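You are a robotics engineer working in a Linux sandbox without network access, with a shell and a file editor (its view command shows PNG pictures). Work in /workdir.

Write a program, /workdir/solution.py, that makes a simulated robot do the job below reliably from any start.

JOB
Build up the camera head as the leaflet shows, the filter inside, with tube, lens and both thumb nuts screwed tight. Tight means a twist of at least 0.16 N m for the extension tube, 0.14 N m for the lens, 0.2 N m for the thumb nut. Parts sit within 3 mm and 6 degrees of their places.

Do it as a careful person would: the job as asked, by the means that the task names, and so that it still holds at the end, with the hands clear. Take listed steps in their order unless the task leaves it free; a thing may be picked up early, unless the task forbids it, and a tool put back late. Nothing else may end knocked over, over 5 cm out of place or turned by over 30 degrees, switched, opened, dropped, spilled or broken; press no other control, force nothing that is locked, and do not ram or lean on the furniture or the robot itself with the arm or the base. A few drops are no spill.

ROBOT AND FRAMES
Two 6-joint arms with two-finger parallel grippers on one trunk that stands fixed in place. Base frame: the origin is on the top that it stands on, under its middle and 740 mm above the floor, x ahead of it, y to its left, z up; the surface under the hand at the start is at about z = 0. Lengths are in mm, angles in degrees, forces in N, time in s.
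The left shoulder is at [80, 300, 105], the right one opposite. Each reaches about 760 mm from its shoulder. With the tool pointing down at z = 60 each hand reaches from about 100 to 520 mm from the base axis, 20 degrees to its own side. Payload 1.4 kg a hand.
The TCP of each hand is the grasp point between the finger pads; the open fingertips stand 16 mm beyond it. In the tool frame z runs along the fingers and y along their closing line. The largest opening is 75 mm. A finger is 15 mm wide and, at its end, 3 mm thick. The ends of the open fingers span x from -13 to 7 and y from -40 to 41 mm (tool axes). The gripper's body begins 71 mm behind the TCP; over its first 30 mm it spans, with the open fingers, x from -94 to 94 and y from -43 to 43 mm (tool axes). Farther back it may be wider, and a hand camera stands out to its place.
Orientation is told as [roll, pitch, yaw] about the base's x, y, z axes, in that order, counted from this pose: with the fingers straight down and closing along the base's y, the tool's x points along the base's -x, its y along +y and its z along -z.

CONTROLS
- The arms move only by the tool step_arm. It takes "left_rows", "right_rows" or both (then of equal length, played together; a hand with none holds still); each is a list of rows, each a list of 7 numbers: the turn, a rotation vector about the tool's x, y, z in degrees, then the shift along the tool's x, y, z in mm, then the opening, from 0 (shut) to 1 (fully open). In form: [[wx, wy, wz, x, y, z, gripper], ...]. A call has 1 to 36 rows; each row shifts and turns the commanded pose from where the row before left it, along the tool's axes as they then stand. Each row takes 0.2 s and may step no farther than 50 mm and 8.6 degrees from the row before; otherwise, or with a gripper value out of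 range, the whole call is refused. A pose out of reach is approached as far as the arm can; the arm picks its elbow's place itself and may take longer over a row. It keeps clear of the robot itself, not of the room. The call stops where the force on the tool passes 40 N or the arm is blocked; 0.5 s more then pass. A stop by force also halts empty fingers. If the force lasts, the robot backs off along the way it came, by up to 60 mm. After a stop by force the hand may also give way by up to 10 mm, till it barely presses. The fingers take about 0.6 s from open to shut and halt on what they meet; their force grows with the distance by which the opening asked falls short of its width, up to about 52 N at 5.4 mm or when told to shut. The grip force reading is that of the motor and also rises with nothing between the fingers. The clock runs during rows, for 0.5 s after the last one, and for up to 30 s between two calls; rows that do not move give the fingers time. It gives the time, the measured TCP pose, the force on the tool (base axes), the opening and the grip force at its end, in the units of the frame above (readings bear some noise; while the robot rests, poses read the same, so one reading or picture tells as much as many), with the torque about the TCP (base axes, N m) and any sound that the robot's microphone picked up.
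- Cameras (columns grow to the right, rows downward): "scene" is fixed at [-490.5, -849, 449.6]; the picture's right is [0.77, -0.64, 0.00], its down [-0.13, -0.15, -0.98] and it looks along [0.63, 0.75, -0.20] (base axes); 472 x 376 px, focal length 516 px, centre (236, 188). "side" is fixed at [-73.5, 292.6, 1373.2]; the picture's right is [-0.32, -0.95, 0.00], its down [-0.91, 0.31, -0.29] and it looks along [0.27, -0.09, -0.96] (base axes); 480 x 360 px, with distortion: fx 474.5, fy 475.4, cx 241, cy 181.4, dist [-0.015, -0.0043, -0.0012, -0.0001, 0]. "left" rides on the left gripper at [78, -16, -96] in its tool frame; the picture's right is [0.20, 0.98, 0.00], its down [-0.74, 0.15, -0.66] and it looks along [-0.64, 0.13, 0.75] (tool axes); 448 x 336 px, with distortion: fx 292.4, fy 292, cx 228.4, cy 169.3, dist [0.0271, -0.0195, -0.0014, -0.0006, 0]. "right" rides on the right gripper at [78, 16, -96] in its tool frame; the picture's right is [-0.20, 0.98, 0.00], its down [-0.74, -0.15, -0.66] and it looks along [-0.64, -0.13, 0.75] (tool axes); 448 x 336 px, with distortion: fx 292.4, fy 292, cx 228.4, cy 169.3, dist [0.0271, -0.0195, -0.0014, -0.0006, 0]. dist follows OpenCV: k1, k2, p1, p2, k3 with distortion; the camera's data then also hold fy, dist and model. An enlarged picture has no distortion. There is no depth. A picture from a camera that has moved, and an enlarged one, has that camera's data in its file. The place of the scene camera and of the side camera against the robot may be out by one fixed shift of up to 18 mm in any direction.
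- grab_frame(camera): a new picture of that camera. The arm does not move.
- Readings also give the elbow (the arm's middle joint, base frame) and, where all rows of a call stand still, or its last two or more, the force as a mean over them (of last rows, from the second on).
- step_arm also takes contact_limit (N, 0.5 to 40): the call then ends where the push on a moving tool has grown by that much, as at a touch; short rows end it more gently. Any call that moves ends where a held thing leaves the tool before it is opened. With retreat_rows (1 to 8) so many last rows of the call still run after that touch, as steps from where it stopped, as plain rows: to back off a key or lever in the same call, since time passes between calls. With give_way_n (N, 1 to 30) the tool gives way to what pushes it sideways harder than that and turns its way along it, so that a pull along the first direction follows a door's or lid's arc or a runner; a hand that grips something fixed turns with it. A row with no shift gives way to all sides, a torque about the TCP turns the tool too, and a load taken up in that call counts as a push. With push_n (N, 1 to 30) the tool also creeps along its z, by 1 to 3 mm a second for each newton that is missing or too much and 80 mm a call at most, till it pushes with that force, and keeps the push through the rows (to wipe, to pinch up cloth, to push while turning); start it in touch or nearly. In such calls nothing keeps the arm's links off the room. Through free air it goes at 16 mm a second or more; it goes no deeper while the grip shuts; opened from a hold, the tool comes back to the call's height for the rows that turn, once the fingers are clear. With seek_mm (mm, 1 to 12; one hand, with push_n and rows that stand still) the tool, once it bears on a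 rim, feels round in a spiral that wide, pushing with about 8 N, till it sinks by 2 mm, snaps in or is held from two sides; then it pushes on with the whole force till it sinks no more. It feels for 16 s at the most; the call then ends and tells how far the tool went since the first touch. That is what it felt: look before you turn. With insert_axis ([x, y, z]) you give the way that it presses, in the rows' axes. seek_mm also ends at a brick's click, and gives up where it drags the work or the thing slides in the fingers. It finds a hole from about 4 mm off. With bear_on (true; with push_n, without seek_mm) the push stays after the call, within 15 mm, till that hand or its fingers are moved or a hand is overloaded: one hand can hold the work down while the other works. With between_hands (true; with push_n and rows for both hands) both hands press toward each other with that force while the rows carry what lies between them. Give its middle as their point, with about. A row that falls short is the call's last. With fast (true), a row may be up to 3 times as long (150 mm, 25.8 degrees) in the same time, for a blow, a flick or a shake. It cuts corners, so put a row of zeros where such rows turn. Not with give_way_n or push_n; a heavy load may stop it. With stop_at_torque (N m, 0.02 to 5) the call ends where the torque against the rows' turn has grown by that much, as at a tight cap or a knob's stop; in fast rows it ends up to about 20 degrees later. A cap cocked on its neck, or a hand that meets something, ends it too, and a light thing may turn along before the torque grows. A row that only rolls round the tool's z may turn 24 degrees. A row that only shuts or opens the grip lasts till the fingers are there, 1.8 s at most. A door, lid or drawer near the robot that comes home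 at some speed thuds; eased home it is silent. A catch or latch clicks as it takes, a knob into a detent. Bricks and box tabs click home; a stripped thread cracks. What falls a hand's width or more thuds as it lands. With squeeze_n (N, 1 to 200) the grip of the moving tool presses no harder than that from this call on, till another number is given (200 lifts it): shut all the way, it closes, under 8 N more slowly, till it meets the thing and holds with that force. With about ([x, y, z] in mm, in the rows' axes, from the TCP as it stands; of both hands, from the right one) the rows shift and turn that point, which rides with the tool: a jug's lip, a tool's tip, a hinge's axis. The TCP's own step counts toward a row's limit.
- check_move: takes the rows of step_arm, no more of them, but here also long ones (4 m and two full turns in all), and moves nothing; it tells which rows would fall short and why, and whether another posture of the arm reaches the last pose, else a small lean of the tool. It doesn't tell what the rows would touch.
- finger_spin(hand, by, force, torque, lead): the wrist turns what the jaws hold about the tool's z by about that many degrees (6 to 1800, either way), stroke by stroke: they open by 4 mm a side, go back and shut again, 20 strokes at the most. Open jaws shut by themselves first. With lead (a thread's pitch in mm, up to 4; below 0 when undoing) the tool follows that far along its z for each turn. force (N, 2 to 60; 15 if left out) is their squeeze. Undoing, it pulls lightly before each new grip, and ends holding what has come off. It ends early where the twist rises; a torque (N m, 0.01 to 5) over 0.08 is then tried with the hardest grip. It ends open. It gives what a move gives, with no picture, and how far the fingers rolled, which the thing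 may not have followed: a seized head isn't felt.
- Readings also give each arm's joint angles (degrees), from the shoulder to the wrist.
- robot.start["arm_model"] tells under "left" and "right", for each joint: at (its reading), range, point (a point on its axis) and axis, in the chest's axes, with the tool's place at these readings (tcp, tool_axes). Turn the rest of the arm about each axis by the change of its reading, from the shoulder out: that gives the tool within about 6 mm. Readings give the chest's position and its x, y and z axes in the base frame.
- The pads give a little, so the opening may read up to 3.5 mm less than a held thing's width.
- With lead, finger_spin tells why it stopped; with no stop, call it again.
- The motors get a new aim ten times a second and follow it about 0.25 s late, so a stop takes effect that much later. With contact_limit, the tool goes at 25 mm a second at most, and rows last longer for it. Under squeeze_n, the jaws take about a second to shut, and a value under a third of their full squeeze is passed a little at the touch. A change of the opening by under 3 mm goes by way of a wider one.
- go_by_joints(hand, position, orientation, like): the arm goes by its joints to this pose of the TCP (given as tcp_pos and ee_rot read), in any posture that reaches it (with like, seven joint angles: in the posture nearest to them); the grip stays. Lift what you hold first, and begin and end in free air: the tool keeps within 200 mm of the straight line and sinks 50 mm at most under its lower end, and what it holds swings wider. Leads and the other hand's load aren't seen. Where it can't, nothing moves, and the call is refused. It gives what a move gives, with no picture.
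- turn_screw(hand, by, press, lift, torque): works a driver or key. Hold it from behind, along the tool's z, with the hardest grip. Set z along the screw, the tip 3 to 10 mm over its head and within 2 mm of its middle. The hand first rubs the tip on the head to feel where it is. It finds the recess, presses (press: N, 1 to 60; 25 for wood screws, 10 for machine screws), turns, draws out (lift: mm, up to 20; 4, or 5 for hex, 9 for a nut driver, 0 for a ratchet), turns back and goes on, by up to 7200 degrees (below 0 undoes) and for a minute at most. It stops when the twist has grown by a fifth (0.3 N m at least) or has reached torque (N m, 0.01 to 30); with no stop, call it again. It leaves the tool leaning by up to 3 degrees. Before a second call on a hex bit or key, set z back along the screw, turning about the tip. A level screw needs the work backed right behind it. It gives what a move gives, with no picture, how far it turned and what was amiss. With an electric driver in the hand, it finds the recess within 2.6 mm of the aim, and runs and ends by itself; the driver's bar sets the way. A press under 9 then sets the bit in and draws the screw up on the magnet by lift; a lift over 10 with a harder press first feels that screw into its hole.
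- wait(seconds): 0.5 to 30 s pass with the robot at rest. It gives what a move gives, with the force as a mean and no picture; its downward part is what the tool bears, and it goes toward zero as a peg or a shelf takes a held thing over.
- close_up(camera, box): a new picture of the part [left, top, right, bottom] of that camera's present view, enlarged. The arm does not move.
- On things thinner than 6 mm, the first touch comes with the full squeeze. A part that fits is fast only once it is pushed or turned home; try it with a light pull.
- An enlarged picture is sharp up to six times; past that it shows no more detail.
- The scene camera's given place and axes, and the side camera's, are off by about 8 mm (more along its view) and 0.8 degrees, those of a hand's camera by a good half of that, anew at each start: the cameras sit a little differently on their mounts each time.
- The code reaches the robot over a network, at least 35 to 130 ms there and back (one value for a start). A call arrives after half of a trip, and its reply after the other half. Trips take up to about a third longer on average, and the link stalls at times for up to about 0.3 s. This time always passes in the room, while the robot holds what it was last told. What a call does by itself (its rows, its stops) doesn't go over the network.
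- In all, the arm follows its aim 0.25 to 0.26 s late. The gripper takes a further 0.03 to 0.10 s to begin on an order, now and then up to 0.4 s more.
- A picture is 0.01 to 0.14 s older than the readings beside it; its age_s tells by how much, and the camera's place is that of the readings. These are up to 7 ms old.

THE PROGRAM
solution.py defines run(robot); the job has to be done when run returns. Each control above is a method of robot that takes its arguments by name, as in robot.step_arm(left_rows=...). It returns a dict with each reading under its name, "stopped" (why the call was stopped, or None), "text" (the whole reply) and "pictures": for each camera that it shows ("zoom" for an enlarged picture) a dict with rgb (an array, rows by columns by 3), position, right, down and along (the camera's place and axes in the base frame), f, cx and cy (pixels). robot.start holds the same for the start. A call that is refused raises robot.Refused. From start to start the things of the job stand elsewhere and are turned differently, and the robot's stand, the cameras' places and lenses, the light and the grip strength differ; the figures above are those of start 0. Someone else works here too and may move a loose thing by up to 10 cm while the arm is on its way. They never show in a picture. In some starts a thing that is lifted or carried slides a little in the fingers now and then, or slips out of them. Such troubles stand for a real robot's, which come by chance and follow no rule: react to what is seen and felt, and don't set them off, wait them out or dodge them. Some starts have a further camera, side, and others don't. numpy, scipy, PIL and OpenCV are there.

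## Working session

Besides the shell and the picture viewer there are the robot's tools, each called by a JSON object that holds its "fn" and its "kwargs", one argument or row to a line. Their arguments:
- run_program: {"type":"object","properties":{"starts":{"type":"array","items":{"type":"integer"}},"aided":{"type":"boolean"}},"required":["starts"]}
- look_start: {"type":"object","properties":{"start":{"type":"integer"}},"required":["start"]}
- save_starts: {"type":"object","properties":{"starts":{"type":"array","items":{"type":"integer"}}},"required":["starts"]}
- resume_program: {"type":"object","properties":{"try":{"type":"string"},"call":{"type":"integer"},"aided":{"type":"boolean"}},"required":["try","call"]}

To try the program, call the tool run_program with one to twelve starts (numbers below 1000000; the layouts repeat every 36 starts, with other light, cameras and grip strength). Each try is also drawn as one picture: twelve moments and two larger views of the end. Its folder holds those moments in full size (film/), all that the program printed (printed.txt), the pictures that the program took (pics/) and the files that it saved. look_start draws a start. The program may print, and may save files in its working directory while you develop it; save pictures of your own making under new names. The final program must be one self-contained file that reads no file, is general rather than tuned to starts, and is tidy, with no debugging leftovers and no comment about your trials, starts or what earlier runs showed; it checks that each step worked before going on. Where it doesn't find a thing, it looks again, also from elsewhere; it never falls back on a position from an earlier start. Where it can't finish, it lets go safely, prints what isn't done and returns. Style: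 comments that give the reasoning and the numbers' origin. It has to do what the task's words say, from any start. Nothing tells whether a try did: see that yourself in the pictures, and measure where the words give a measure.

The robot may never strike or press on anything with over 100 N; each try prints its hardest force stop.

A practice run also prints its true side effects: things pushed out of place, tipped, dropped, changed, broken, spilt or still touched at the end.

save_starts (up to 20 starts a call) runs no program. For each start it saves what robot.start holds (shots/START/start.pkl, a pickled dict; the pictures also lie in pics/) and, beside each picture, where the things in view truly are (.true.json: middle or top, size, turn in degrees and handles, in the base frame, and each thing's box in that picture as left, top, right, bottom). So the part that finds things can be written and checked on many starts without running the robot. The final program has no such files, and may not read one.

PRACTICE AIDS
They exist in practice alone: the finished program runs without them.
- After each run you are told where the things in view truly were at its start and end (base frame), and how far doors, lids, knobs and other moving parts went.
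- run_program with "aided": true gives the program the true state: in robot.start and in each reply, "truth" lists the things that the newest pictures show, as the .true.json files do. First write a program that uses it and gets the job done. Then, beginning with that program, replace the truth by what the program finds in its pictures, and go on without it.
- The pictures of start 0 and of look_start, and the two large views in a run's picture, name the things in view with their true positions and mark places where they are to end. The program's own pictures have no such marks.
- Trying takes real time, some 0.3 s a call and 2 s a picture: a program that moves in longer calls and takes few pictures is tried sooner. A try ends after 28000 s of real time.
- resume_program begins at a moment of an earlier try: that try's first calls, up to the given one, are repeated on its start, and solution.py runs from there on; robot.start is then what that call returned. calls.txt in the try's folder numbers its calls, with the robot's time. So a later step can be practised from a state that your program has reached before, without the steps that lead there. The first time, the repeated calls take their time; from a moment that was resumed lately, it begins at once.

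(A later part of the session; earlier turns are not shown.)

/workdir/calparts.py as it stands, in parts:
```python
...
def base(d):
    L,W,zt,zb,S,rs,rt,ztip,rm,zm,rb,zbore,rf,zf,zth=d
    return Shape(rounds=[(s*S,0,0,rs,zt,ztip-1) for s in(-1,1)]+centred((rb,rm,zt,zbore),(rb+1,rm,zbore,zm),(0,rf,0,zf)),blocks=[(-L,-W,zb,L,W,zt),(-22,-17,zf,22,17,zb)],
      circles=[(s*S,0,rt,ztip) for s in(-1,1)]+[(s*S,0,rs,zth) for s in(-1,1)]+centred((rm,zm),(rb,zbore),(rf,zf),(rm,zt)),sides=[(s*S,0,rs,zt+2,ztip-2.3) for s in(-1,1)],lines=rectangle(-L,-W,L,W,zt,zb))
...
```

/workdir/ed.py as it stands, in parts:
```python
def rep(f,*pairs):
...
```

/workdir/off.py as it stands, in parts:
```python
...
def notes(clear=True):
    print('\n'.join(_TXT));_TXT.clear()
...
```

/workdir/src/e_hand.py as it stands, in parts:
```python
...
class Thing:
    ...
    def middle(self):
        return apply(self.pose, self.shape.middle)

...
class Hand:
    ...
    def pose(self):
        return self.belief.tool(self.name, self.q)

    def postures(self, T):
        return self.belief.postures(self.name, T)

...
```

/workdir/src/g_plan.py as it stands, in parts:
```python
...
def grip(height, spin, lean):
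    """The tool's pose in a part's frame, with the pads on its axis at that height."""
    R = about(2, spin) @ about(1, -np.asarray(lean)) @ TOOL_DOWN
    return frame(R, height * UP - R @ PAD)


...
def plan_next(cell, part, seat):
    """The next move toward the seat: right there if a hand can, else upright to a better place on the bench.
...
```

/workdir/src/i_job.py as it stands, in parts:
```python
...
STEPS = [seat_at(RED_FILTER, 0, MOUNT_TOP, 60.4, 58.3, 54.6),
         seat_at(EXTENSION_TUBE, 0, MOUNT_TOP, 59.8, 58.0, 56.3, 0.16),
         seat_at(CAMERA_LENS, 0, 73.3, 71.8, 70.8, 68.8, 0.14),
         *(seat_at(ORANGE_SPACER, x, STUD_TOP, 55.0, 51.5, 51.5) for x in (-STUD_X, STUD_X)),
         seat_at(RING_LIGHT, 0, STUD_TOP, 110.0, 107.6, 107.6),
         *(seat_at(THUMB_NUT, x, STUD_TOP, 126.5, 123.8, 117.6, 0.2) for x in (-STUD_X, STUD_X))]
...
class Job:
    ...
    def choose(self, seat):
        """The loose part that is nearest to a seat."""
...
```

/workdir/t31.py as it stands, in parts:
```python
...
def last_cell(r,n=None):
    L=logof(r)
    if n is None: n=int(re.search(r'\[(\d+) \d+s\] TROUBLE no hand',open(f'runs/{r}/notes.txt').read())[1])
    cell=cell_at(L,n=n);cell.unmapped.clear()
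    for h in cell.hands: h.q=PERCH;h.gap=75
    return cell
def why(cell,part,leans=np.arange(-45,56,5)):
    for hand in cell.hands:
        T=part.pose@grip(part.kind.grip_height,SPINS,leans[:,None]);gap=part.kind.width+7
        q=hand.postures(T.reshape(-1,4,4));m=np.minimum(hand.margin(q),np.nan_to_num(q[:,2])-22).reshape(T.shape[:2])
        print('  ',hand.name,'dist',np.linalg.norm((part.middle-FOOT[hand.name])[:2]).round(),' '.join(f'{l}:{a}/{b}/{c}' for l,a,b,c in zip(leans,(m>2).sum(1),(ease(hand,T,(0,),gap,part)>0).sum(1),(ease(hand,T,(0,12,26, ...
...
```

```bash
cd /workdir; cat src/f_see.py
```

```text
from e_hand import *  #DEV
from dataclasses import dataclass


# ----------------------------------------------------------------------------
# Looking with the hand cameras.
# ----------------------------------------------------------------------------
@dataclass(frozen=True, eq=False)
class Kind:
    name: str
    shape: Shape
    hues: tuple          # range of its colour's hue in degrees; None for black
    width: float         # between the jaws
    grip_height: float   # of the pads on it


RED_FILTER = Kind("filter", FILTER, (-30, 9), 24.5, 8.7)
EXTENSION_TUBE = Kind("extension tube", TUBE, (30, 66), 44, 12)
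CAMERA_LENS = Kind("lens", LENS, None, 32.5, 24)
ORANGE_SPACER = Kind("spacer", SPACER, (7, 30), 15, 42)
RING_LIGHT = Kind("ring light", LIGHT, None, 57.5, 9)
THUMB_NUT = Kind("thumb nut", NUT, None, 25, 11)

FULL_SIZE, FULL_FOCAL, FULL_CENTRE = np.array([448, 336]), 292.0, np.array([228.0, 169.0])
MAP_STEP = 4.0
MAP = np.stack(np.meshgrid(np.arange(-160, 840, MAP_STEP), np.arange(-760, 780, MAP_STEP)), axis=-1)
IN_REACH = (np.min([np.linalg.norm(MAP - foot[:2], axis=-1) for foot in FOOT.values()], axis=0) < 660) & (MAP[..., 0] > -80)
# Changes to the perch, for looking at the bench from elsewhere.
OTHER_PERCHES = np.array([(0, 0, 0, 0, 0, 0), (12, 22, -18, 2, 0, -40), (-12, 8, -12, -8, 0, -150)])


def room_on_map(things, height):
    """How far each point of the map is from these things, at that height."""
    return np.min([thing.distance(np.insert(MAP, 2, height, axis=-1)) for thing in things], axis=0)


class View(Picture):
    """A picture of a hand's camera, enlarged to some points with a border (mm) round them."""

    def __init__(self, hand, points=None, border=0.0):
        self.hand, self.q, self.belief = hand, hand.q, hand.belief
        self.gripper, self.arms = gripper_shape(hand.gap), hand.bodies()[:2] + hand.other.bodies()
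        middle = half = FULL_SIZE / 2
        if points is not None:
            seen = apply(inv(self.camera), points)
            pixels = np.clip(seen[:, :2] / np.maximum(seen[:, 2:], 20) * FULL_FOCAL + FULL_CENTRE, 0, FULL_SIZE)
            extent = np.ptp(pixels, axis=0) + 2 * border * FULL_FOCAL / max(seen[:, 2].mean(), 20)
            half = half * np.clip((extent / FULL_SIZE).max(), 1 / 6, 1)
            middle = np.clip((pixels.min(0) + pixels.max(0)) / 2, half, FULL_SIZE - half)
        box = np.r_[middle - half, middle + half].round().astype(int).tolist()
        super().__init__(hand.cell.call("close_up", camera=hand.name, box=box)["pictures"]["zoom"])

    @property
    def camera(self):
        return self.belief.camera(self.hand.name, self.q)

    def screens(self, ignore):
        """All that can stand in the way of a view, but for the things to ignore."""
        own = Thing(self.gripper, self.belief.tool(self.hand.name, self.q))
        return [own] + self.arms + [thing for thing in self.hand.cell.things if thing not in ignore]

    def hider(self, thing):
        camera = self.camera
        screens = [(other.shape, inv(other.pose) @ camera) for other in self.screens([thing])]
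        return lambda points: np.any([shape.hides(apply(T, points), T[:3, 3], 0.6) for shape, T in screens], axis=0)

    def silhouette(self, things, grow=0):
        mask, to_camera = np.zeros(self.rgb.shape[:2], np.uint8), inv(self.camera)
        for thing in things:
            for piece in thing.shape.pieces:
                points = apply(to_camera @ thing.pose, piece)
                if points[:, 2].min() < 20:   # partly behind the camera: keep what is in front
                    points = np.linspace(points[:, None], points, 12).reshape(-1, 3)
                    points = points[points[:, 2] > 20]
                if len(points):
                    cv2.fillConvexPoly(mask, cv2.convexHull(self.project(points).round().astype(np.int32)), 1)
        return cv2.dilate(mask, np.ones((2 * grow + 1,) * 2, np.uint8)) > 0

    def blind(self, ignore=()):
        """Where the known things, but for those to ignore, cover the picture."""
        return self.silhouette(self.screens(ignore), 3)

    def measure(self, thing, doubt, poses=None, tries=3, level=False, slide=0):
        """Fits a thing that lies within doubt (mm) of its pose, or of one of those given.

        With level, it keeps its height and tilt. Across the view it may be farther off by slide (mm).
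        """
        to_camera, guesses, prior = inv(self.camera), [], None
        for pose in to_camera @ np.array([thing.pose] if poses is None else poses):
            middle = apply(pose, thing.shape.middle)
            distance = np.linalg.norm(middle)
            step = 5 * distance / (thing.shape.reach * self.f)   # share of the distance that makes 5 pixels of size
            n = 0 if level else min(int(doubt / distance / step + 0.5), 3)
            guesses += [shifted(pose, middle * step * k) for k in range(-n, n + 1)]
        if level:
            axes = np.kron(np.eye(2), to_camera[:3, :3])
            prior = to_camera @ thing.pose, axes @ np.diag(np.array([0.1, 0.1, 100, 100, 100, 0.5]) ** -2) @ axes.T
        reach = min((doubt + slide) * self.f / distance, 170)
        return search(thing.shape, self, guesses, reach, self.hider(thing), prior, tries)

    @cached_property
    def blueness(self):
        return (self.smooth[..., 2] - self.smooth[..., 0]) / (self.smooth.sum(axis=2) + 30)

    @cached_property
    def bench(self):
        """Where the blue bench top shows."""
        blue = self.blueness > max(0.5 * np.percentile(self.blueness, 90), 0.05)
        return cv2.morphologyEx(blue.astype(np.uint8), cv2.MORPH_OPEN, np.ones((7, 7), np.uint8)) > 0   # not blue print

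    def coloured(self, kind):
        """Where the picture has the colour of that kind of part."""
        hue, saturation, value = np.moveaxis(cv2.cvtColor(self.smooth / 255, cv2.COLOR_RGB2HSV), -1, 0)
        if kind.hues is None:
            return value < 0.55 * np.percentile(value[self.bench] if self.bench.any() else value, 70)
        return (wrap(hue) > kind.hues[0]) & (wrap(hue) < kind.hues[1]) & (saturation > 0.36) & (value > 0.08)

    def on_map(self, mask, height, blind):
        """A mask laid on the level plane at that height: 1 in it, -1 outside, 0 where blind or out of view."""
        points = apply(inv(self.camera), np.insert(MAP, 2, height, axis=-1).reshape(-1, 3))
        pixels = self.project(points).clip(-99, 999).reshape(MAP.shape).astype(np.float32)
        return cv2.remap(np.where(blind, 0, 2 * mask - 1).astype(np.float32), pixels, None, cv2.INTER_LINEAR)


def peaks(score, count, apart):
    """The highest places of a map, at least apart (mm) from each other, as (score, row, column)."""
    score, found = score.astype(np.float32), []
    for _ in range(count):
        _, best, _, at = cv2.minMaxLoc(score)
        found.append((best, *at[::-1]))
        cv2.circle(score, at, int(apart / MAP_STEP), -9, -1)
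    return found


def likely_poses(covered, shape, height, yaws, count):
    """Level poses at which the shape's cut at that height covers the bench and leaves it bare all round."""
    n = int((shape.reach + 14) / MAP_STEP)
    grid = np.insert(np.stack(np.meshgrid(*[np.arange(-n, n + 1) * MAP_STEP] * 2), axis=-1), 2, height, axis=-1)
    scores = []
    for yaw in yaws:
        distance = shape.distance(grid @ about(2, yaw))
        inside, border = distance < 0, (distance > 2) & (distance < 14)
        scores.append(cv2.filter2D(covered, -1, inside / inside.sum() - border / border.sum(), borderType=cv2.BORDER_CONSTANT))
    scores = np.array(scores)
    return [(score, frame(about(2, yaws[scores[:, row, column].argmax()]), (*MAP[row, column], 0)))
            for score, row, column in peaks(scores.max(axis=0), count, 30)]


def find_view(hand, points, cost, distances, ignore=(), room=25):
    """The posture of least cost from which the hand's camera sees the points, and that cost.

    cost(q, way) is given the postures and the directions from the points to the camera.
    """
    mount, target = hand.belief.pose((hand.name, "mount")), np.mean(points, axis=0)
    sight = mount[:3, :3] @ unit([0, -0.25, 1])   # above the fingers in the picture
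    pitch, nod, roll, distance = np.array(list(product(range(-10, 111, 12), range(-45, 46, 15), range(-105, 106, 15), distances))).T
    R = about(2, heading(target - FOOT[hand.name])) @ about(1, -pitch) @ about(0, nod) @ about(2, roll) @ TOOL_DOWN
    q = hand.postures(frame(R, target - R @ mount[:3, 3] - distance[:, None] * (R @ sight)))
    usable = (hand.margin(q) > 6) & (q[:, 1] > -50) & (q[:, 2] > 35) & (q[:, 2] < 150)
    q, way, distance = q[usable], -(R @ sight)[usable], distance[usable]
    costs = cost(q, way) + 0.002 * distance + 0.003 * abs(q - hand.q).sum(axis=1) if len(q) else []
    screens = [thing for thing in hand.cell.things + hand.other.bodies() if thing not in ignore]
    for batch in np.array_split(np.argsort(costs), len(q) // 30 + 1):
        for i in batch[hand.clearance(q[batch], WIDEST) > room] if len(batch) else ():
            eye = target + distance[i] * way[i]
            hidden = [s.shape.hides(apply(inv(s.pose), points), apply(inv(s.pose), eye)) for s in screens]
            if np.any(hidden, axis=0).mean() < 0.2:
                return q[i], costs[i]
    return None, np.inf


def elevation(way):
    return np.degrees(np.arcsin(way[..., 2]))


def sight_fingers(hand):
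    """Learns how the camera sits on the hand from the open fingers."""
    def predict():
        return inv(hand.belief.pose((hand.name, "mount")))

    view = View(hand)
    expected, slopes = hand.belief.slopes(predict)
    prior = expected, inv(4 * slopes @ hand.belief.covariance @ slopes.T)
    fit = search(view.gripper, view, [shifted(expected, z * UP) for z in range(-12, 13, 4)], 45, prior=prior)
    return fit.score > 0.55 and hand.belief.learn(predict, fit)


def learn_base(view, fit):
    return fit.score > 0.66 and fit.count > 60 and view.belief.learn(lambda: inv(view.camera) @ view.belief.pose("base"), fit)


def sight_base(hand, doubt=4.0):
    """Learns where the hand is from the camera base, as far as it is in view."""
    base = hand.cell.base
    view = View(hand, apply(base.pose, BASE.corners), doubt + 2)
    poses = [base.pose @ frame(about(2, 3 * k)) for k in range(-int(doubt / 15), int(doubt / 15) + 1)]
    if not learn_base(view, view.measure(base, doubt, poses)):
        return False
    hand.cell.refresh()
    return True


class Survey:
    """Finds the things on the bench."""

    def __init__(self, cell):
        self.cell, self.views = cell, []
        self.close_looks = []   # the places that were looked at closely, each with the way to the camera

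    def sweep(self, offset):
        """New pictures of the whole bench, from a posture near the perch. Shut fingers hide least."""
        self.views = []
        self.cell.park()
        for hand in self.cell.hands:
            hand.opening = 2
            for swing in (-35, 0, 35, 70):
                hand.travel(np.r_[swing, PERCH[1:]] + offset)
                self.views.append(View(hand))
            hand.opening = WIDEST
            hand.park()

    def things_of(self, *shapes):
        return [thing for thing in self.cell.things if thing.shape in shapes]

    def find_base(self):
        cell, guesses = self.cell, []
        for view in self.views:
            covered = view.on_map(~view.bench, PLATE_TOP, view.blind())
            guesses += [(*guess, view) for guess in likely_poses(covered, BASE, PLATE_TOP - 1, range(0, 180, 10), 3)]
        for _, pose, view in sorted(guesses, key=lambda guess: -guess[0]):
            poses = [pose @ frame(about(2, yaw)) for yaw in range(-12, 13, 4)]
            fit = view.measure(Thing(BASE, pose), 40, poses, tries=5)
            if fit.score > 0.66 and fit.count > 60:
                seen = view.camera @ fit.pose
                upright = frame(about(2, heading(seen[:3, 0])), apply(seen, BASE.middle) * (1, 1, 0))
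                cell.belief.restart("base", upright, [0.01, 0.01, 10, 40, 40, 0.01])
                cell.base = Thing(BASE, cell.belief.pose("base"))
                cell.things.append(cell.base)
                return True
        return False

    def calibrate(self, hand, count=7):
        """Looks at the base with the wrist in postures that differ as much as they can."""
        done, points = [hand.q], apply(self.cell.base.pose, [(x, 0, 70) for x in (-60, -30, 0, 30, 60)])

        def cost(q, way):
            unlike = np.linalg.norm((q[:, None] - done) * (1.2, 1.5, 1.2, 1, 1, 0.4), axis=-1).min(axis=1)
            return -0.03 * unlike + 0.05 * np.maximum(40 - elevation(way), 0)

        good = 0
        while good < count and len(done) <= 2 * count:
            q, _ = find_view(hand, points, cost, (220, 300, 400, 500), [self.cell.base], room=30)
            if q is None:
                break
            hand.travel(q)
            done.append(q)
            good += sight_base(hand, 45 / (1 + good))
        hand.park()
        return good >= count

    def find_outlined(self, shape, height, yaws, kind=None):
        """Finds a large thing by the patch of bench that it covers, and checks it by its edges."""
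        known = self.things_of(BOARD, REST) if kind else []
        maps = np.array([view.on_map(~view.bench, height, view.silhouette(view.screens(known), 2)) for view in self.views])
        covered = maps.sum(axis=0) / (abs(maps).sum(axis=0) + 0.3)
        best, best_score = None, 0.5
        for _, pose in likely_poses(covered, shape, height, yaws, 4):
            thing, fits = Thing(shape, pose, kind), []
            counts = [len(outline(shape, inv(v.camera) @ pose, v, v.hider(thing))[0]) for v in self.views]
            for view in [self.views[i] for i in np.argsort(counts)[::-1][:3] if counts[i] > 20]:
                fits.append(view.measure(thing, 14, level=kind is None, slide=height))
                if fits[-1].score > 0.6:
                    thing.pose = view.camera @ fits[-1].pose
            score = sum(fit.score * fit.count for fit in fits) / (sum(fit.count for fit in fits) + 10)
            if score > best_score:
                best, best_score = thing, score
        return best

    def map_bench(self):
        self.cell.unmapped.clear()
        for shape, height in ((LEAFLET, 4), (BOARD, 5), (REST, 5), (CARTON, 30)):
            thing = self.find_outlined(shape, height, range(-160, -20, 3) if shape is LEAFLET else range(0, 180, 5))
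            if thing:
                self.cell.things.append(thing)

    def likely_places(self, kind):
        """Where the pictures show a patch like that kind of part: on the bench, then on the base's plate."""
        if kind is RING_LIGHT:
            rough = self.find_outlined(LIGHT, 9, range(0, 180, 5), RING_LIGHT)
            return [np.r_[rough.middle[:2], LIGHT.middle[2]]] if rough else []
        bare = np.array([view.on_map(view.bench, 0, False) for view in self.views]).max(axis=0) > 0.5
        bench = cv2.morphologyEx(bare.astype(np.uint8), cv2.MORPH_CLOSE, np.ones((61, 61), np.uint8)) * IN_REACH
        plate = (room_on_map([self.cell.base], PLATE_TOP - 2) < 0) & (room_on_map([self.cell.base], PLATE_TOP + 9) > 7)
        size, places = max(kind.width / 3, 6) / MAP_STEP, []
        for area, floor, under, count in ((bench, 0, BOARD, 4), (plate, PLATE_TOP, BASE, 1)):
            height, ignore = floor + kind.shape.middle[2], self.things_of(under)
            maps = np.array([view.on_map(view.coloured(kind), height, view.blind(ignore)) for view in self.views])
            share = maps.clip(0, 1).sum(axis=0) / (abs(maps).sum(axis=0) + 0.5)
            score = area * (cv2.GaussianBlur(share, (0, 0), size) - 1.3 * cv2.GaussianBlur(share, (0, 0), 10))
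            places += [np.r_[MAP[row, column], height] for value, row, column in peaks(score, count, 32) if value > 0.05]
        return places

    def hidden_places(self):
        """Patches of bench that would hold a small part and that no picture shows, those near the base first."""
        maps = [view.on_map(view.bench, 8, view.blind(self.things_of(BOARD, REST))) for view in self.views]
        hidden = (abs(np.array(maps)).max(axis=0) < 0.5) & (room_on_map(self.cell.things, 20) > 12) & IN_REACH
        share = cv2.GaussianBlur(hidden.astype(np.float32), (0, 0), 8 / MAP_STEP)
        score = np.where(share > 0.4, share - np.linalg.norm(MAP - self.cell.base.middle[:2], axis=-1) / 300, -9)
        return [np.r_[MAP[row, column], 8] for value, row, column in peaks(score, 6, 70) if value > -9]

    def approach(self, place, ignore=()):
        """Brings a hand's camera to where it sees a place closely, from another side than before, and gives that hand."""
        def cost(_, way):
            before = sum(way @ other > 0.85 for seen, other in self.close_looks if np.linalg.norm(seen - place) < 30)
            return abs(elevation(way) - 52) / 15 + before

        points = place + np.array(list(product((-12, 12), (-12, 12), (-3, 8))))
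        for hand in sorted(self.cell.hands, key=lambda hand: np.linalg.norm(place - FOOT[hand.name])):
            hand.other.park()
            q, _ = find_view(hand, points, cost, (220, 280, 350), [*ignore, *self.things_of(BOARD, REST)])
            if q is not None:
                hand.opening = WIDEST
                hand.travel(q)
                self.close_looks.append((place, unit(hand.belief.camera(hand.name, q)[:3, 3] - place)))
                return hand
        return None

    def look_about(self):
        """Takes ever more pictures, and yields whenever there are new ones; with the number of the sweep."""
        for number, offset in enumerate(OTHER_PERCHES):
            if number or not self.views:
                self.sweep(offset)
            yield number
            for place in self.hidden_places():
                hand = self.approach(place)
                note('BEHIND', place, hand and hand.name)  #DEV
                if hand:
                    self.views.append(View(hand))
                    yield number

    def find(self, kind):
        """One more loose part of that kind. Each place that the pictures suggest is looked at closely, once a sweep."""
        checked = [[] for _ in OTHER_PERCHES]
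        for number in self.look_about():
            for place in self.likely_places(kind):
                if all(np.linalg.norm(place - other) > 20 for other in checked[number]):
                    checked[number].append(place)
                    hand = self.approach(place)
                    note('CHECK', kind.name, place, hand and hand.name)  #DEV
                    part = hand and recognise(hand, kind, place)
                    if part:
                        self.cell.things.append(part)
                        return part
        return None

    def confirm(self, part):
        """Whether a part is still about where it was last seen."""
        near = [thing for thing in self.cell.things if thing.distance(part.middle) < 12]
        hand = self.approach(part.middle, near)
        return hand is not None and sight_part(hand, part, 12)


def resting(kind, R, place, floor=0.0):
    """The pose of a part that is turned by R, has its middle over a place and touches that floor."""
    return frame(R, np.r_[(place - R @ kind.shape.middle)[:2], floor - (kind.shape.corners @ R[2]).min()])


def resting_poses(kind, place):
    """The ways a part can lie at a place, in groups: upright, leaning, upside down, on its side."""
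    if kind is RING_LIGHT:
        groups = [[about(2, a) @ about(1, tilt) for a in range(0, 180, 5) for tilt in tilts] for tilts in ([0], [-10, 10], [180])]
    else:
        groups = [[about(2, a) @ about(0, tilt) for a in range(0, 360, step)]
                  for tilt, step in ((0, 360), (16, 45), (180, 360), (90, 12))]
    return [[resting(kind, R, place, place[2] - kind.shape.middle[2] + 2) for R in group] for group in groups]


def convincing(view, kind, fit):
    """Whether a fit has that kind's edges and colour."""
    thing = Thing(kind.shape, view.camera @ fit.pose, kind)
    patch = view.silhouette([thing]) & ~view.silhouette(view.screens(view.hand.cell.things))
    colour = ~view.bench if kind is RING_LIGHT else view.coloured(kind)
    return fit.score > 0.5 and fit.count > 30 and patch.any() and colour[patch].mean() > 0.35


def recognise(hand, kind, place, spread=30):
    """The part of that kind that the hand's camera shows near a place, however it lies."""
    cell, view = hand.cell, View(hand, [place], spread + kind.shape.reach)

    def best_of(kind):
        found = [(0, None)]
        for poses in resting_poses(kind, place):
            fit = view.measure(Thing(kind.shape, frame(p=place)), 3, poses, slide=spread + 15)
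            thing = Thing(kind.shape, view.camera @ fit.pose, kind)
            corners = apply(thing.pose, kind.shape.corners)
            under = [other.shape.corners[:, 2].max() for other in cell.things
                     if other.shape in (BASE, BOARD, REST, LIGHT) and other.distance(corners).min() < 6]
            borne = -9 < corners[:, 2].min() < max(under, default=0) + 8
            taken = any(other.kind and other.distance(thing.middle) < 3 for other in cell.things)
            if borne and not taken and fit.score > 0.6 and convincing(view, kind, fit):
                # The fit that explains most edges wins; upside down, being rare, has to win clearly.
                found.append((fit.merit * (0.7 if thing.pose[2, 2] < -0.7 else 1), thing))
        return max(found, key=lambda item: item[0])

    merit, thing = best_of(kind)
    # The lens's glass is as large and nearly as dark as a nut, so the two have to compete.
    if merit < 10 or kind is THUMB_NUT and best_of(CAMERA_LENS)[0] > merit or not sight_part(hand, thing, 6):
        return None
    # A spacer's ends are alike. The one that points up, or else to the arm, is the easier to have on top.
    if kind is ORANGE_SPACER and thing.pose[:3, 2] @ (2 * UP + unit(FOOT[hand.name] - thing.middle)) < 0:
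        thing.pose = thing.pose @ turned_about(frame(), about(0, 180), kind.shape.middle)
    return thing


def sight_part(hand, thing, doubt):
    """Measures a loose part anew; False if it is not within doubt (mm) of where it was."""
    view = View(hand, apply(thing.pose, thing.shape.corners), doubt + 2)
    fit = view.measure(thing, doubt)
    if not convincing(view, thing.kind, fit):
        return False
    thing.pose = view.camera @ fit.pose
    return True
```

```bash
cd /workdir; cat src/a_kin.py src/d_belief.py; cat t31.py off.py nt exp/hook.py exp/none.py
```

```text
import cv2
import numpy as np
from scipy.spatial.transform import Rotation

# ----------------------------------------------------------------------------
# Frames and kinematics. Poses are 4 x 4 matrices; mm and degrees throughout.
# ----------------------------------------------------------------------------
UP = np.array([0.0, 0.0, 1.0])
TOOL_DOWN = np.diag([-1.0, 1.0, -1.0])
MIRROR = {"left": -1.0, "right": 1.0}
# Link sizes as robot.start["arm_model"] gives them. The fixed third joint of
# the readings is left out, so a posture has six angles.
FOOT = {"left": np.array([60.0, 300.0, 105.0]), "right": np.array([60.0, -300.0, 105.0])}
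SHOULDER, UPPER_ARM, FOREARM, FOREARM_KINK, WRIST = 20.0, 264.0, 252.24, 13.76, 74.0
TCP_FROM_WRIST = np.array([44.0, 0.0, 166.3])
Q_MIN = np.array([-148.0, -88.0, 2.0, -88.0, 2.0, -118.0])
Q_MAX = np.array([173.0, 118.0, 175.0, 88.0, 178.0, 118.0])


def unit(v):
    v = np.asarray(v, float)
    return v / np.maximum(np.linalg.norm(v, axis=-1, keepdims=True), 1e-12)


def turn(rotvec):
    return cv2.Rodrigues(np.radians(np.asarray(rotvec, float)))[0]


def turn_of(R):
    return Rotation.from_matrix(R[:3, :3]).as_rotvec(degrees=True)


def turn_onto(a, b):
    """The least turn that takes direction a to direction b."""
    axis = np.cross(a, b)
    return turn(unit(axis) * np.degrees(np.arctan2(np.linalg.norm(axis), np.dot(a, b))))


def angle_between(a, b):
    return np.degrees(np.arctan2(np.linalg.norm(np.cross(a, b)), np.dot(a, b)))


def heading(v):
    return np.degrees(np.arctan2(v[1], v[0]))


def wrap(angle, period=360.0):
    return (angle + period / 2) % period - period / 2


def frame(R=None, p=(0, 0, 0)):
    R = np.eye(3) if R is None else R[..., :3, :3]
    T = np.zeros(np.broadcast_shapes(R.shape[:-2], np.shape(p)[:-1]) + (4, 4))
    T[..., :3, :3], T[..., :3, 3], T[..., 3, 3] = R, p, 1
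    return T


def inv(T):
    return np.linalg.inv(T)


def apply(T, points):
    """Points carried by one pose, or by each of a stack of poses."""
    points = np.asarray(points, float)
    if points.ndim == 1:
        return T[..., :3, :3] @ points + T[..., :3, 3]
    return points @ np.swapaxes(T[..., :3, :3], -1, -2) + T[..., None, :3, 3]


def shifted(T, by):
    return frame(T, T[..., :3, 3] + by)


def turned_about(T, R, point):
    return frame(R, point - R @ point) @ T


def blend(A, B, s):
    return frame(A[:3, :3] @ turn(s * turn_of(inv(A) @ B)), (1 - s) * A[:3, 3] + s * B[:3, 3])


def about(axis, angles):
    """Turns about coordinate axis 0, 1 or 2, for one angle or an array of them."""
    a = np.radians(angles)
    i, j = (axis + 1) % 3, (axis + 2) % 3
    R = np.zeros(np.shape(a) + (3, 3))
    R[..., axis, axis] = 1
    R[..., i, i] = R[..., j, j] = np.cos(a)
    R[..., j, i], R[..., i, j] = np.sin(a), -np.sin(a)
    return R


def chain(hand, q):
    """The tool's pose and the places of shoulder, elbow and both wrist joints, for one posture or many."""
    m = MIRROR[hand]
    swing, lift, elbow, pitch, nod, roll = np.moveaxis(np.asarray(q, float), -1, 0)
    R = about(2, m * swing)
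    places = [FOOT[hand] + SHOULDER * R[..., 0]]
    for length, slope in ((UPPER_ARM, lift), (FOREARM, lift + elbow - FOREARM_KINK), (WRIST, lift + elbow + pitch)):
        places.append(places[-1] + length * (R @ about(1, slope))[..., 2])
    R = R @ about(1, lift + elbow + pitch - 180) @ about(0, -m * (nod - 90)) @ about(2, -m * roll) @ TOOL_DOWN
    return frame(R, places[-1] + R @ TCP_FROM_WRIST), np.stack(places, axis=-2)


def forward(hand, q):
    return chain(hand, q)[0]


def postures(hand, T):
    """Elbow-up joint angles for one pose or a stack of them; NaN out of reach."""
    m = MIRROR[hand]
    R = T[..., :3, :3]
    w = T[..., :3, 3] - R @ TCP_FROM_WRIST - FOOT[hand]
    swing = np.arctan2(w[..., 1], w[..., 0])
    c, s = np.cos(swing)[..., None], np.sin(swing)[..., None]
    ahead = c * R[..., 0, :] + s * R[..., 1, :]
    aside = c * R[..., 1, :] - s * R[..., 0, :]
    pitch = np.arctan2(-ahead[..., 2], -R[..., 2, 2]) + np.pi
    nod = np.arcsin(np.clip(aside[..., 2], -1, 1))
    roll = np.arctan2(-aside[..., 0], aside[..., 1])
    r = np.hypot(w[..., 0], w[..., 1]) - SHOULDER - WRIST * np.sin(pitch)
    z = w[..., 2] - WRIST * np.cos(pitch)
    with np.errstate(invalid="ignore"):
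        bend = np.arccos((r * r + z * z - UPPER_ARM ** 2 - FOREARM ** 2) / (2 * UPPER_ARM * FOREARM))
    lift = np.arctan2(r, z) - np.arctan2(FOREARM * np.sin(bend), UPPER_ARM + FOREARM * np.cos(bend))
    elbow = bend + np.radians(FOREARM_KINK)
    q = [m * swing, lift, elbow, pitch - lift - elbow, np.pi / 2 - m * nod, -m * roll]
    return np.degrees(np.stack(q, axis=-1))


def joint_margin(hand, T):
    """Degrees left to the nearest joint stop; below zero where a pose can't be reached."""
    q = postures(hand, T)
    return np.nan_to_num(np.minimum(q - Q_MIN, Q_MAX - q), nan=-90.0).min(axis=-1)
from c_shapes import *  #DEV


# ----------------------------------------------------------------------------
# Calibration. The fingers lie some degrees and millimetres from where the motors
# read them, so one Kalman filter learns both arms from the camera base, which is
# bolted down, and from the fingers in each hand's own camera.
# ----------------------------------------------------------------------------
def camera_mount(hand):
    """A hand camera's nominal pose in its tool's frame, from the robot's description."""
    m = MIRROR[hand]
    right, along = unit([-0.2031 * m, 0.9792, 0]), unit([-0.6428, -0.1333 * m, 0.7544])
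    return frame(np.c_[right, np.cross(along, right), along], (78, 16 * m, -96))


def outreach(q):
    """How far the wrist is out from the arm's foot."""
    lift, elbow = np.radians(q[..., 1]), np.radians(q[..., 2] - FOREARM_KINK)
    return SHOULDER + UPPER_ARM * np.sin(lift) + FOREARM * np.sin(lift + elbow)


def droop(q):
    """Degrees by which gravity bends shoulder and wrist beyond their readings, as fitted to pictures of the base."""
    slope, nod, none = np.radians(q[..., 1:4].sum(axis=-1)), np.radians(q[..., 4]), 0 * q[..., 0]
    return np.stack([none, outreach(q) / 630, none, 0.8 * np.sin(slope), -0.55 * np.cos(nod) * np.cos(slope), none], axis=-1)


class Belief:
    # Standard deviations before any look; poses are three turns, then three shifts.
    # "play" is the part of a joint's error that changes whenever it moves.
    ARM_DOUBT = {"root": [0.3, 0.3, 0.05, 1.5, 2, 1.2], "zero": [2, 0.7, 0.8, 3.5, 2.5, 3],
                 "mount": [0.4, 0.4, 0.4, 5, 5, 5], "play": [0.06, 0.06, 0.06, 0.12, 0.12, 0.12]}

    def __init__(self):
        doubts = {(hand, name): sd for hand in MIRROR for name, sd in self.ARM_DOUBT.items()}
        doubts.update(base=[1] * 6, held=[1] * 6)
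        self.slots = {key: np.arange(6 * i, 6 * i + 6) for i, key in enumerate(doubts)}
        self.covariance = np.diag(np.ravel(list(doubts.values())) ** 2.0)
        self.x = np.zeros(len(self.covariance))
        self.nominal = {(hand, "mount"): camera_mount(hand) for hand in MIRROR}
        # Against the bench, both arms stand tipped back by nearly a degree.
        self.nominal.update({(hand, "root"): frame(about(1, -0.9), FOOT[hand] - 0.5 * UP) for hand in MIRROR})

    def __getitem__(self, key):
        return self.x[self.slots[key]]

    def pose(self, key):
        return nudged(self.nominal[key], self[key])

    def restart(self, key, pose, doubt):
        slot = self.slots[key]
        self.nominal[key], self.x[slot] = pose, 0
        self.covariance[slot] = self.covariance[:, slot] = 0
        self.covariance[slot, slot] = np.square(doubt)

    def moved(self, hand, travel):
        slot, kept = self.slots[hand, "play"], np.exp(-abs(travel) / 0.7)
        self.x[slot] *= kept
        self.covariance[slot] *= kept[:, None]
        self.covariance[:, slot] *= kept
        self.covariance[slot, slot] += (1 - kept ** 2) * np.square(self.ARM_DOUBT["play"])

    def root(self, hand):
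        return self.pose((hand, "root")) @ frame(p=-FOOT[hand])

    def tool(self, hand, q):
        """Where the tool truly is when the motors read q."""
        return self.root(hand) @ forward(hand, q + droop(q) + self[hand, "zero"] + self[hand, "play"])

    def postures(self, hand, T):
        """What the motors read when the tool truly is at T."""
        q = postures(hand, inv(self.root(hand)) @ T) - self[hand, "zero"] - self[hand, "play"]
        return q - droop(q - droop(q))

    def camera(self, hand, q):
        return self.tool(hand, q) @ self.pose((hand, "mount"))

    def slopes(self, predict):
        """The pose that predict() gives, and how it changes with each number of the state."""
        x, pose, columns = self.x, predict(), []
        for step in 0.01 * np.eye(len(x)):
            self.x = x + step
            columns.append(difference(predict(), pose) / 0.01)
        self.x = x
        return pose, np.array(columns).T

    def learn(self, predict, fit):
        """Takes in a measured pose that predict() should give. One that is far off is refused."""
        sight, distance = unit(fit.pose[:3, 3]), np.linalg.norm(fit.pose[:3, 3])
        # A large correction is trusted less, as the filter takes it for linear.
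        slack = 1 + np.linalg.norm(difference(fit.pose, predict())[3:]) / 2.5
        noise = inv(fit.information + 1e-4 * np.eye(6)) + np.diag([0.06 ** 2] * 3 + [0.1 ** 2] * 3) * slack ** 2
        noise[3:, 3:] += np.outer(sight, sight) * (0.003 * distance) ** 2   # blur makes things look a little larger or smaller
        before = self.x
        for _ in range(3):
            pose, H = self.slopes(predict)
            surprise = difference(fit.pose, pose) + H @ (self.x - before)
            weight = inv(H @ self.covariance @ H.T + noise)
            gain = self.covariance @ H.T @ weight
            last, self.x = self.x, before + gain @ surprise
            if abs(self.x - last).max() < 1:
                break
        self.last_surprise = surprise @ weight @ surprise  #DEV
        if surprise @ weight @ surprise > 60:
            self.x = before
            return False
        self.covariance -= gain @ H @ self.covariance
        self.covariance = (self.covariance + self.covariance.T) / 2
        return True
from off import *
def last_cell(r,n=None):
    L=logof(r)
    if n is None: n=int(re.search(r'\[(\d+) \d+s\] TROUBLE no hand',open(f'runs/{r}/notes.txt').read())[1])
    cell=cell_at(L,n=n);cell.unmapped.clear()
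    for h in cell.hands: h.q=PERCH;h.gap=75
    return cell
def why(cell,part,leans=np.arange(-45,56,5)):
    for hand in cell.hands:
        T=part.pose@grip(part.kind.grip_height,SPINS,leans[:,None]);gap=part.kind.width+7
        q=hand.postures(T.reshape(-1,4,4));m=np.minimum(hand.margin(q),np.nan_to_num(q[:,2])-22).reshape(T.shape[:2])
        print('  ',hand.name,'dist',np.linalg.norm((part.middle-FOOT[hand.name])[:2]).round(),' '.join(f'{l}:{a}/{b}/{c}' for l,a,b,c in zip(leans,(m>2).sum(1),(ease(hand,T,(0,),gap,part)>0).sum(1),(ease(hand,T,(0,12,26,45),gap,part)>0).sum(1)) if a))
if __name__=='__main__':
  for r,k in (('022_start121',6),('022_start126',6),('022_start123',0),('022_start128',0),('022_start125',5)):
    cell=last_cell(r);seat=STEPS[k];job=Job.__new__(Job);job.cell=cell;part=job.choose(seat);print(r,part.middle.round(),cell.base.middle.round(),[round(cell.belief[h.name,'zero'][3],1) for h in cell.hands]);why(cell,part)
"""offline harness: everything of the dev build in this namespace"""
from dv import *
from see import runof,picof,draw
import re
for f in sorted(glob.glob('/workdir/src/[a-z]_*.py')):
    exec(compile(re.sub(r'from [a-z]_\w+ import \*.*','',open(f).read()),f,'exec'))
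if 'run' not in globals(): run=None
exec(open('/workdir/exp/hook.py').read())
class Fake:
    Refused=RuntimeError
    def __init__(s): s.start=pickle.load(open('/workdir/shots/0/start.pkl','rb'))
    def close_up(s,**k): return {'pictures':{'zoom':s.next}}
def logof(r): return load(runof(r))
def cell_at(L,name=None,n=None):
    e=[e for e in L if 'state' in e and (e.get('name')==name if name else e['n']<=n)][-1]
    return restore(Fake(),e['state'])
def view_of(cell,e):
    for h,(q,gap,*_) in zip(cell.hands,e['state']['hands']): h.q,h.gap=q,gap
    cell.robot.next=picof(e);_LOG.append({});_N[0]=e['n']
    return View(cell.hands[e['args']['camera']=='right'])
def shots(L): return {e['n']:e for e in L if e['call']=='close_up'}
def notes(clear=True):
    print('\n'.join(_TXT));_TXT.clear()
shape_name=_shape_name
TXT=_TXT
#!/bin/bash
# nt run pattern count : notes from the first match on, shortened
grep -m1 -A${3:-60} -E "$2" /workdir/runs/$1/notes.txt | sed -E 's/^\[([0-9]+) [0-9]+s\] */\1 /; s/fit [0-9]+ (l|r)[a-z]+ /\1 /; s/ +/ /g; s/\[ /[/g; s/ \]/]/g; s/\| learn True chi/c/; s/\| learn False chi/REFUSED c/; s/np.float64//g' | cut -c1-${4:-170}
# ---- development hook: records calls, fits and notes
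import pickle as _pickle, time as _time, traceback as _tb
np.set_printoptions(precision=2,suppress=True,linewidth=200)
_LOG=[];_TXT=[];_N=[0];_CLOCK=[0];_CELL=[]
def _shape_name(s):
    return next((k for k,v in globals().items() if v is s and k.isupper()),'fingers')
def note(*a):
    _TXT.append(f'[{_N[0]} {_CLOCK[0]:.0f}s] '+' '.join(f'{x:.2f}' if isinstance(x,(float,np.floating)) else str(x) for x in a))
class _Rec:
    def __init__(s,robot): s._r=robot; s.start=robot.start; s.Refused=robot.Refused
    def __getattr__(s,name):
        def f(**k):
            try: r=getattr(s._r,name)(**k)
            except s.Refused as e: note('REFUSED',name,e); raise
            _N[0]+=1;_CLOCK[0]=r.get('clock',_CLOCK[0])
            d={a:b for a,b in r.items() if a!='pictures'}
            d['pictures']={c:{a:b for a,b in p.items() if a!='rgb'}|{'jpg':cv2.imencode('.jpg',np.asarray(p['rgb'])[...,::-1],[cv2.IMWRITE_JPEG_QUALITY,97,cv2.IMWRITE_JPEG_SAMPLING_FACTOR,cv2.IMWRITE_JPEG_SAMPLING_FACTOR_444])[1]} for c,p in r.get('pictures',{}).items()}
            _LOG.append(dict(n=_N[0],call=name,args=k,reply=d))
            if r.get('stopped'): note('STOPPED',r['stopped'])
            for line in r.get('text','').splitlines():
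                if any(w in line.lower() for w in ('sound','heard','thud','crack','click','out of reach')): note('SOUND',line[:200])
            return r
        return f
def _wrap(cls,name,after):
    old=getattr(cls,name)
    def f(self,*a,**k):
        r=old(self,*a,**k); after(self,r,*a,**k); return r
    setattr(cls,name,f)
def _state(cell):
    b=cell.belief
    return dict(x=b.x.copy(),nominal=dict(b.nominal),things=[(_shape_name(t.shape),t.pose,t.kind and t.kind.name,t.on_base) for t in cell.things],hands=[(h.q,h.gap,h.aim,h.opening,cell.things.index(h.load) if h.load else None) for h in cell.hands])
def _view(self,r,*a,**k):
    self.n=_N[0]; _LOG[-1].update(camera=self.camera,state=_state(self.hand.cell),fits=[]); self.entry=_LOG[-1]
def _measure(self,fit,thing,*a,**k):
    P=self.camera@fit.pose
    self.entry['fits'].append((_shape_name(thing.shape),fit.pose,fit.score,fit.count,fit.information))
    note('   fit',self.n,self.hand.name,_shape_name(thing.shape),fit.score,fit.count,'at',P[:3,3].round(1),'tilt',angle_between(P[:3,2],UP),'moved',(P[:3,3]-thing.pose[:3,3]).round(1))
_wrap(View,'__init__',_view);_wrap(View,'measure',_measure)
_wrap(Belief,'learn',lambda s,r,*a,**k: _TXT.__setitem__(-1,_TXT[-1]+f' | learn {r} chi {s.last_surprise:.0f}') if _TXT else None)
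_wrap(Cell,'__init__',lambda s,r,*a: _CELL.append(s))
def checkpoint(name):
    c=_CELL[-1]; _LOG.append(dict(n=_N[0],call='checkpoint',name=name,state=_state(c)|dict(cov=c.belief.covariance.copy()))); note('CHECKPOINT',name)
def restore(robot,state):
    cell=Cell(robot);b=cell.belief;b.x=state['x'].copy();b.nominal=dict(state['nominal'])
    if 'cov' in state: b.covariance=state['cov'].copy()
    kinds={k.name:k for k in globals().values() if isinstance(k,Kind)}
    cell.things=[]
    for name,pose,kind,on in state['things']:
        t=Thing(globals().get(name,POLE),pose,kinds.get(kind));t.on_base=on;cell.things.append(t)
        if name=='BASE': cell.base=t
    for h,(q,gap,aim,op,load) in zip(cell.hands,state['hands']):
        h.q,h.gap,h.aim,h.opening,h.load=q,gap,aim,op,(cell.things[load] if load is not None else None)
    return cell
def resume(robot,run,name):
    e=[e for e in _pickle.load(open(f'/workdir/runs/{run}/log.pkl','rb')) if e['call']=='checkpoint' and e['name']==name][-1]
    _N[0]=e['n'];return restore(robot,e['state'])
_run=run
def run(robot):
    t=_time.time();c=_time.process_time();note('begin')
    try: _run(_Rec(robot))
    except Exception: note(_tb.format_exc()); print(_tb.format_exc()[-900:])
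    note('end real',_time.time()-t,'cpu',_time.process_time()-c); print(_TXT[-1])
    _pickle.dump(_LOG,open('log.pkl','wb')); open('notes.txt','w').write('\n'.join(_TXT)+'\n')
```

```bash
cd /workdir; ls runs | tail -30; cat ed.py; cat see.py | head -40
```

```text
019_start16
019_start3
019_start4
019_start5
019_start8
020_start4
021_start108
021_start109
021_start110
021_start111
021_start112
021_start113
021_start114
021_start115
021_start116
021_start117
021_start118
021_start119
022_start120
022_start121
022_start122
022_start123
022_start124
022_start125
022_start126
022_start127
022_start128
022_start129
022_start130
022_start131
def rep(f,*pairs):
    p=f if '/' in f else __import__('glob').glob(f'/workdir/src/{f}_*.py')[0]
    s=open(p).read()
    for a,b in zip(pairs[::2],pairs[1::2]):
        if isinstance(a,tuple):
            assert s.count(a[0])==1,(s.count(a[0]),a[0]); i=s.index(a[0]); j=s.index(a[1],i+1) if a[1] else len(s); s=s[:i]+b+s[j:]
        else:
            assert s.count(a)==1,(s.count(a),a); s=s.replace(a,b)
    open(p,'w').write(s)
"""see.py run n n n ... : pictures with the last (or all with -a) fits drawn; -r raw; -k known things"""
from dv import *
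import importlib
M=importlib.import_module(os.path.basename(sorted(glob.glob('/workdir/src/[a-z]_*.py'))[-1])[:-3])
globals().update({k:v for k,v in vars(M).items() if not k.startswith('__')})
def runof(r):
    g=glob.glob(f'/workdir/runs/{r}') or glob.glob(f'/workdir/runs/{r}*');return os.path.basename(g[0])
def picof(e):
    p=dict(list(e['reply']['pictures'].values())[0]);p['rgb']=cv2.imdecode(p['jpg'],1)[...,::-1];return p
def draw(pic,shape,pose,img,col=(0,255,0),spacing=4):
    if not (shape.lines or shape.circles): return img
    _,px,_=outline(shape,pose,pic,None,spacing=spacing)
    for u,v in np.round(px).astype(int): img[v,u]=col
    return img
if __name__=='__main__':
    a=[x for x in sys.argv[1:] if not x.startswith('-')];o=[x for x in sys.argv[1:] if x.startswith('-')]
    L={e['n']:e for e in load(runof(a[0])) if e['call']!='checkpoint' and e['reply']['pictures']}
    N=[]
    for x in a[1:]:
        if ':' in x: lo,hi=map(int,x.split(':'));N+=[n for n in L if lo<=n<=hi]
        else: N.append(int(x))
    ims=[];lab=[]
    for n in N:
        e=L[n];pic=Picture(picof(e));img=pic.rgb.copy();F=e.get('fits',[])
        if '-b' in o: img=(255*(img/255)**0.55).astype(np.uint8)
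        if '-a' not in o and F: F=[max(F,key=lambda f:f[2])]
        if '-k' in o:
            for name,pose,_,_ in e['state']['things']:
                if name in globals(): draw(pic,globals()[name],inv(e['camera'])@pose,img,(255,0,255))
        if '-r' not in o:
            for name,pose,score,count,_ in F: draw(pic,globals()[name],pose,img)
        ims.append(img);lab.append(f"{n} {e['args'].get('camera','')[:1]} "+' '.join(f'{f[0]} {f[2]:.2f}' for f in F[:2]))
    sc=next((float(x[2:]) for x in o if x.startswith('-s')),1.0)
    show(ims,cols=int(4/sc),labels=lab,scale=sc)
```

```bash
cd /workdir; cp -r src bak_src_3; python3 - <<'E'
from ed import rep
rep('g',"LEANS = np.arange(-5, 41, 5)","LEANS = np.arange(-40, 46, 5)")
E
cat > t32.py <<'E'
from t31 import *
import time
for r,k in (('022_start121',6),('022_start126',6),('022_start123',0),('022_start128',0),('022_start125',5)):
    cell=last_cell(r);seat=STEPS[k];job=Job.__new__(Job);job.cell=cell;part=job.choose(seat);print(r,part.middle.round(),cell.base.middle.round());why(cell,part)
    t=time.time()
    try:
        p=plan_next(cell,part,seat);print('  ->',p.hand.name,p.seat is seat,round(p.worth,2),'lean',np.degrees(np.arcsin(-p.grip[2,0])).round(),p.hand.postures(part.pose@p.grip).round())
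    except Trouble as e: print(e)
    notes();print(time.time()-t)
E
python3 t32.py
```

```text
022_start121 [273.  37.   8.] [312.   5.  65.]
   left dist 339.0 -45:13/0/0 -40:15/0/0 -35:16/6/6 -30:18/6/5 -25:22/6/5 -20:26/3/2 -15:26/1/0 -10:26/0/0 -5:25/0/0 0:24/0/0 5:24/0/0 10:24/0/0 15:23/0/0 20:22/0/0 25:22/0/0 30:21/0/0 35:20/0/0 40:20/0/0 45:18/0/0 50:18/0/0 55:17/0/0
   right dist 399.0 -45:10/0/0 -40:10/0/0 -35:12/3/2 -30:12/4/4 -25:14/4/4 -20:14/5/5 -15:18/0/0 -10:23/0/0 -5:24/0/0 0:24/0/0 5:24/0/0 10:24/0/0 15:23/0/0 20:22/0/0 25:22/0/0 30:21/0/0 35:20/0/0 40:20/0/0 45:19/0/0 50:18/0/0 55:18/0/0
  -> right True 2.39 lean -30.0 [ 76.  33.  96.  54. 123. -85.]
[0 0s] plans [('left', np.float64(2.09)), ('right', np.float64(2.39))]
0.9755403995513916
022_start126 [422. -16.   7.] [374. -58.  65.]
   left dist 480.0 -45:7/0/0 -40:8/0/0 -35:8/3/2 -30:8/3/2 -25:8/2/1 -20:7/2/1 -15:7/0/0 -10:8/0/0 -5:8/0/0 0:10/0/0 5:24/0/0 10:24/0/0 15:21/0/0 20:20/0/0 25:18/0/0 30:18/0/0 35:18/0/0 40:18/0/0 45:18/0/0 50:17/0/0 55:16/0/0
   right dist 460.0 -45:8/0/0 -40:8/0/0 -35:9/2/1 -30:8/2/1 -25:9/2/0 -20:9/2/0 -15:10/1/0 -10:11/1/0 -5:13/0/0 0:22/0/0 5:24/0/0 10:23/0/0 15:23/0/0 20:22/0/0 25:21/0/0 30:20/0/0 35:19/0/0 40:19/0/0 45:18/0/0 50:18/0/0 55:17/0/0
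  -> right True 1.93 lean -30.0 [23. 54. 60. 73. 59. 74.]
[0 0s] plans [('left', np.float64(1.92)), ('right', np.float64(1.93))]
3.1428492069244385
022_start123 [132. 209.   3.] [327. 104.  65.]
   left dist 116.0 -45:33/0/0 -40:33/0/0 -35:34/3/3 -30:34/1/1 -25:34/1/1 -20:33/1/1 -15:32/1/1 -10:30/0/0 -5:28/0/0 0:27/0/0 5:26/0/0 10:24/0/0 15:22/0/0 20:21/0/0 25:19/0/0 30:18/0/0 35:16/0/0 40:14/0/0 45:10/0/0 50:7/0/0 55:1/0/0
   right dist 514.0 -45:5/0/0 -40:6/0/0 -35:6/0/0 -30:6/0/0 -25:6/0/0 -20:6/0/0 -15:6/0/0 -10:5/0/0 -5:4/0/0 0:3/0/0 15:15/0/0 20:16/0/0 25:16/0/0 30:17/0/0 35:17/0/0 40:17/0/0 45:16/0/0 50:16/0/0 55:16/0/0
  -> left True 2.07 lean -25.0 [ 17.  -2. 142.  62.  75.  36.]
[0 0s] plans [('left', np.float64(2.07)), ('right', np.float64(-8.14))]
0.9229576587677002
022_start128 [135. 229.   4.] [272. 148.  65.]
   left dist 103.0 -45:34/0/0 -40:34/0/0 -35:34/0/0 -30:34/0/0 -25:33/1/1 -20:34/1/1 -15:33/0/0 -10:31/0/0 -5:29/0/0 0:28/0/0 5:26/0/0 10:24/0/0 15:23/0/0 20:21/0/0 25:19/0/0 30:17/0/0 35:15/0/0 40:11/0/0 45:8/0/0 50:1/0/0
   right dist 535.0 -45:4/0/0 -40:4/0/0 -35:4/0/0 -30:4/0/0 -25:4/0/0 -20:4/0/0 -15:3/0/0 -10:3/0/0 -5:2/0/0 20:12/0/0 25:14/0/0 30:15/0/0 35:15/0/0 40:15/0/0 45:15/0/0 50:15/0/0 55:15/0/0
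  -> left True 1.61 lean -25.0 [ 10.  -2. 142.  63.  78.  25.]
[0 0s] plans [('left', np.float64(1.61)), ('right', np.float64(-8.25))]
3.2555525302886963Traceback (most recent call last):
  File "/workdir/t32.py", line 4, in <module>
    cell=last_cell(r);seat=STEPS[k];job=Job.__new__(Job);job.cell=cell;part=job.choose(seat);print(r,part.middle.round(),cell.base.middle.round());why(cell,part)
                                                                            ~~~~~~~~~~^^^^^^
  File "/workdir/src/i_job.py", line 59, in choose
    part = min(loose, key=lambda thing: np.linalg.norm(thing.middle - place), default=None) or self.survey.find(seat.kind)
                                                                                               ^^^^^^^^^^^
AttributeError: 'Job' object has no attribute 'survey'
```

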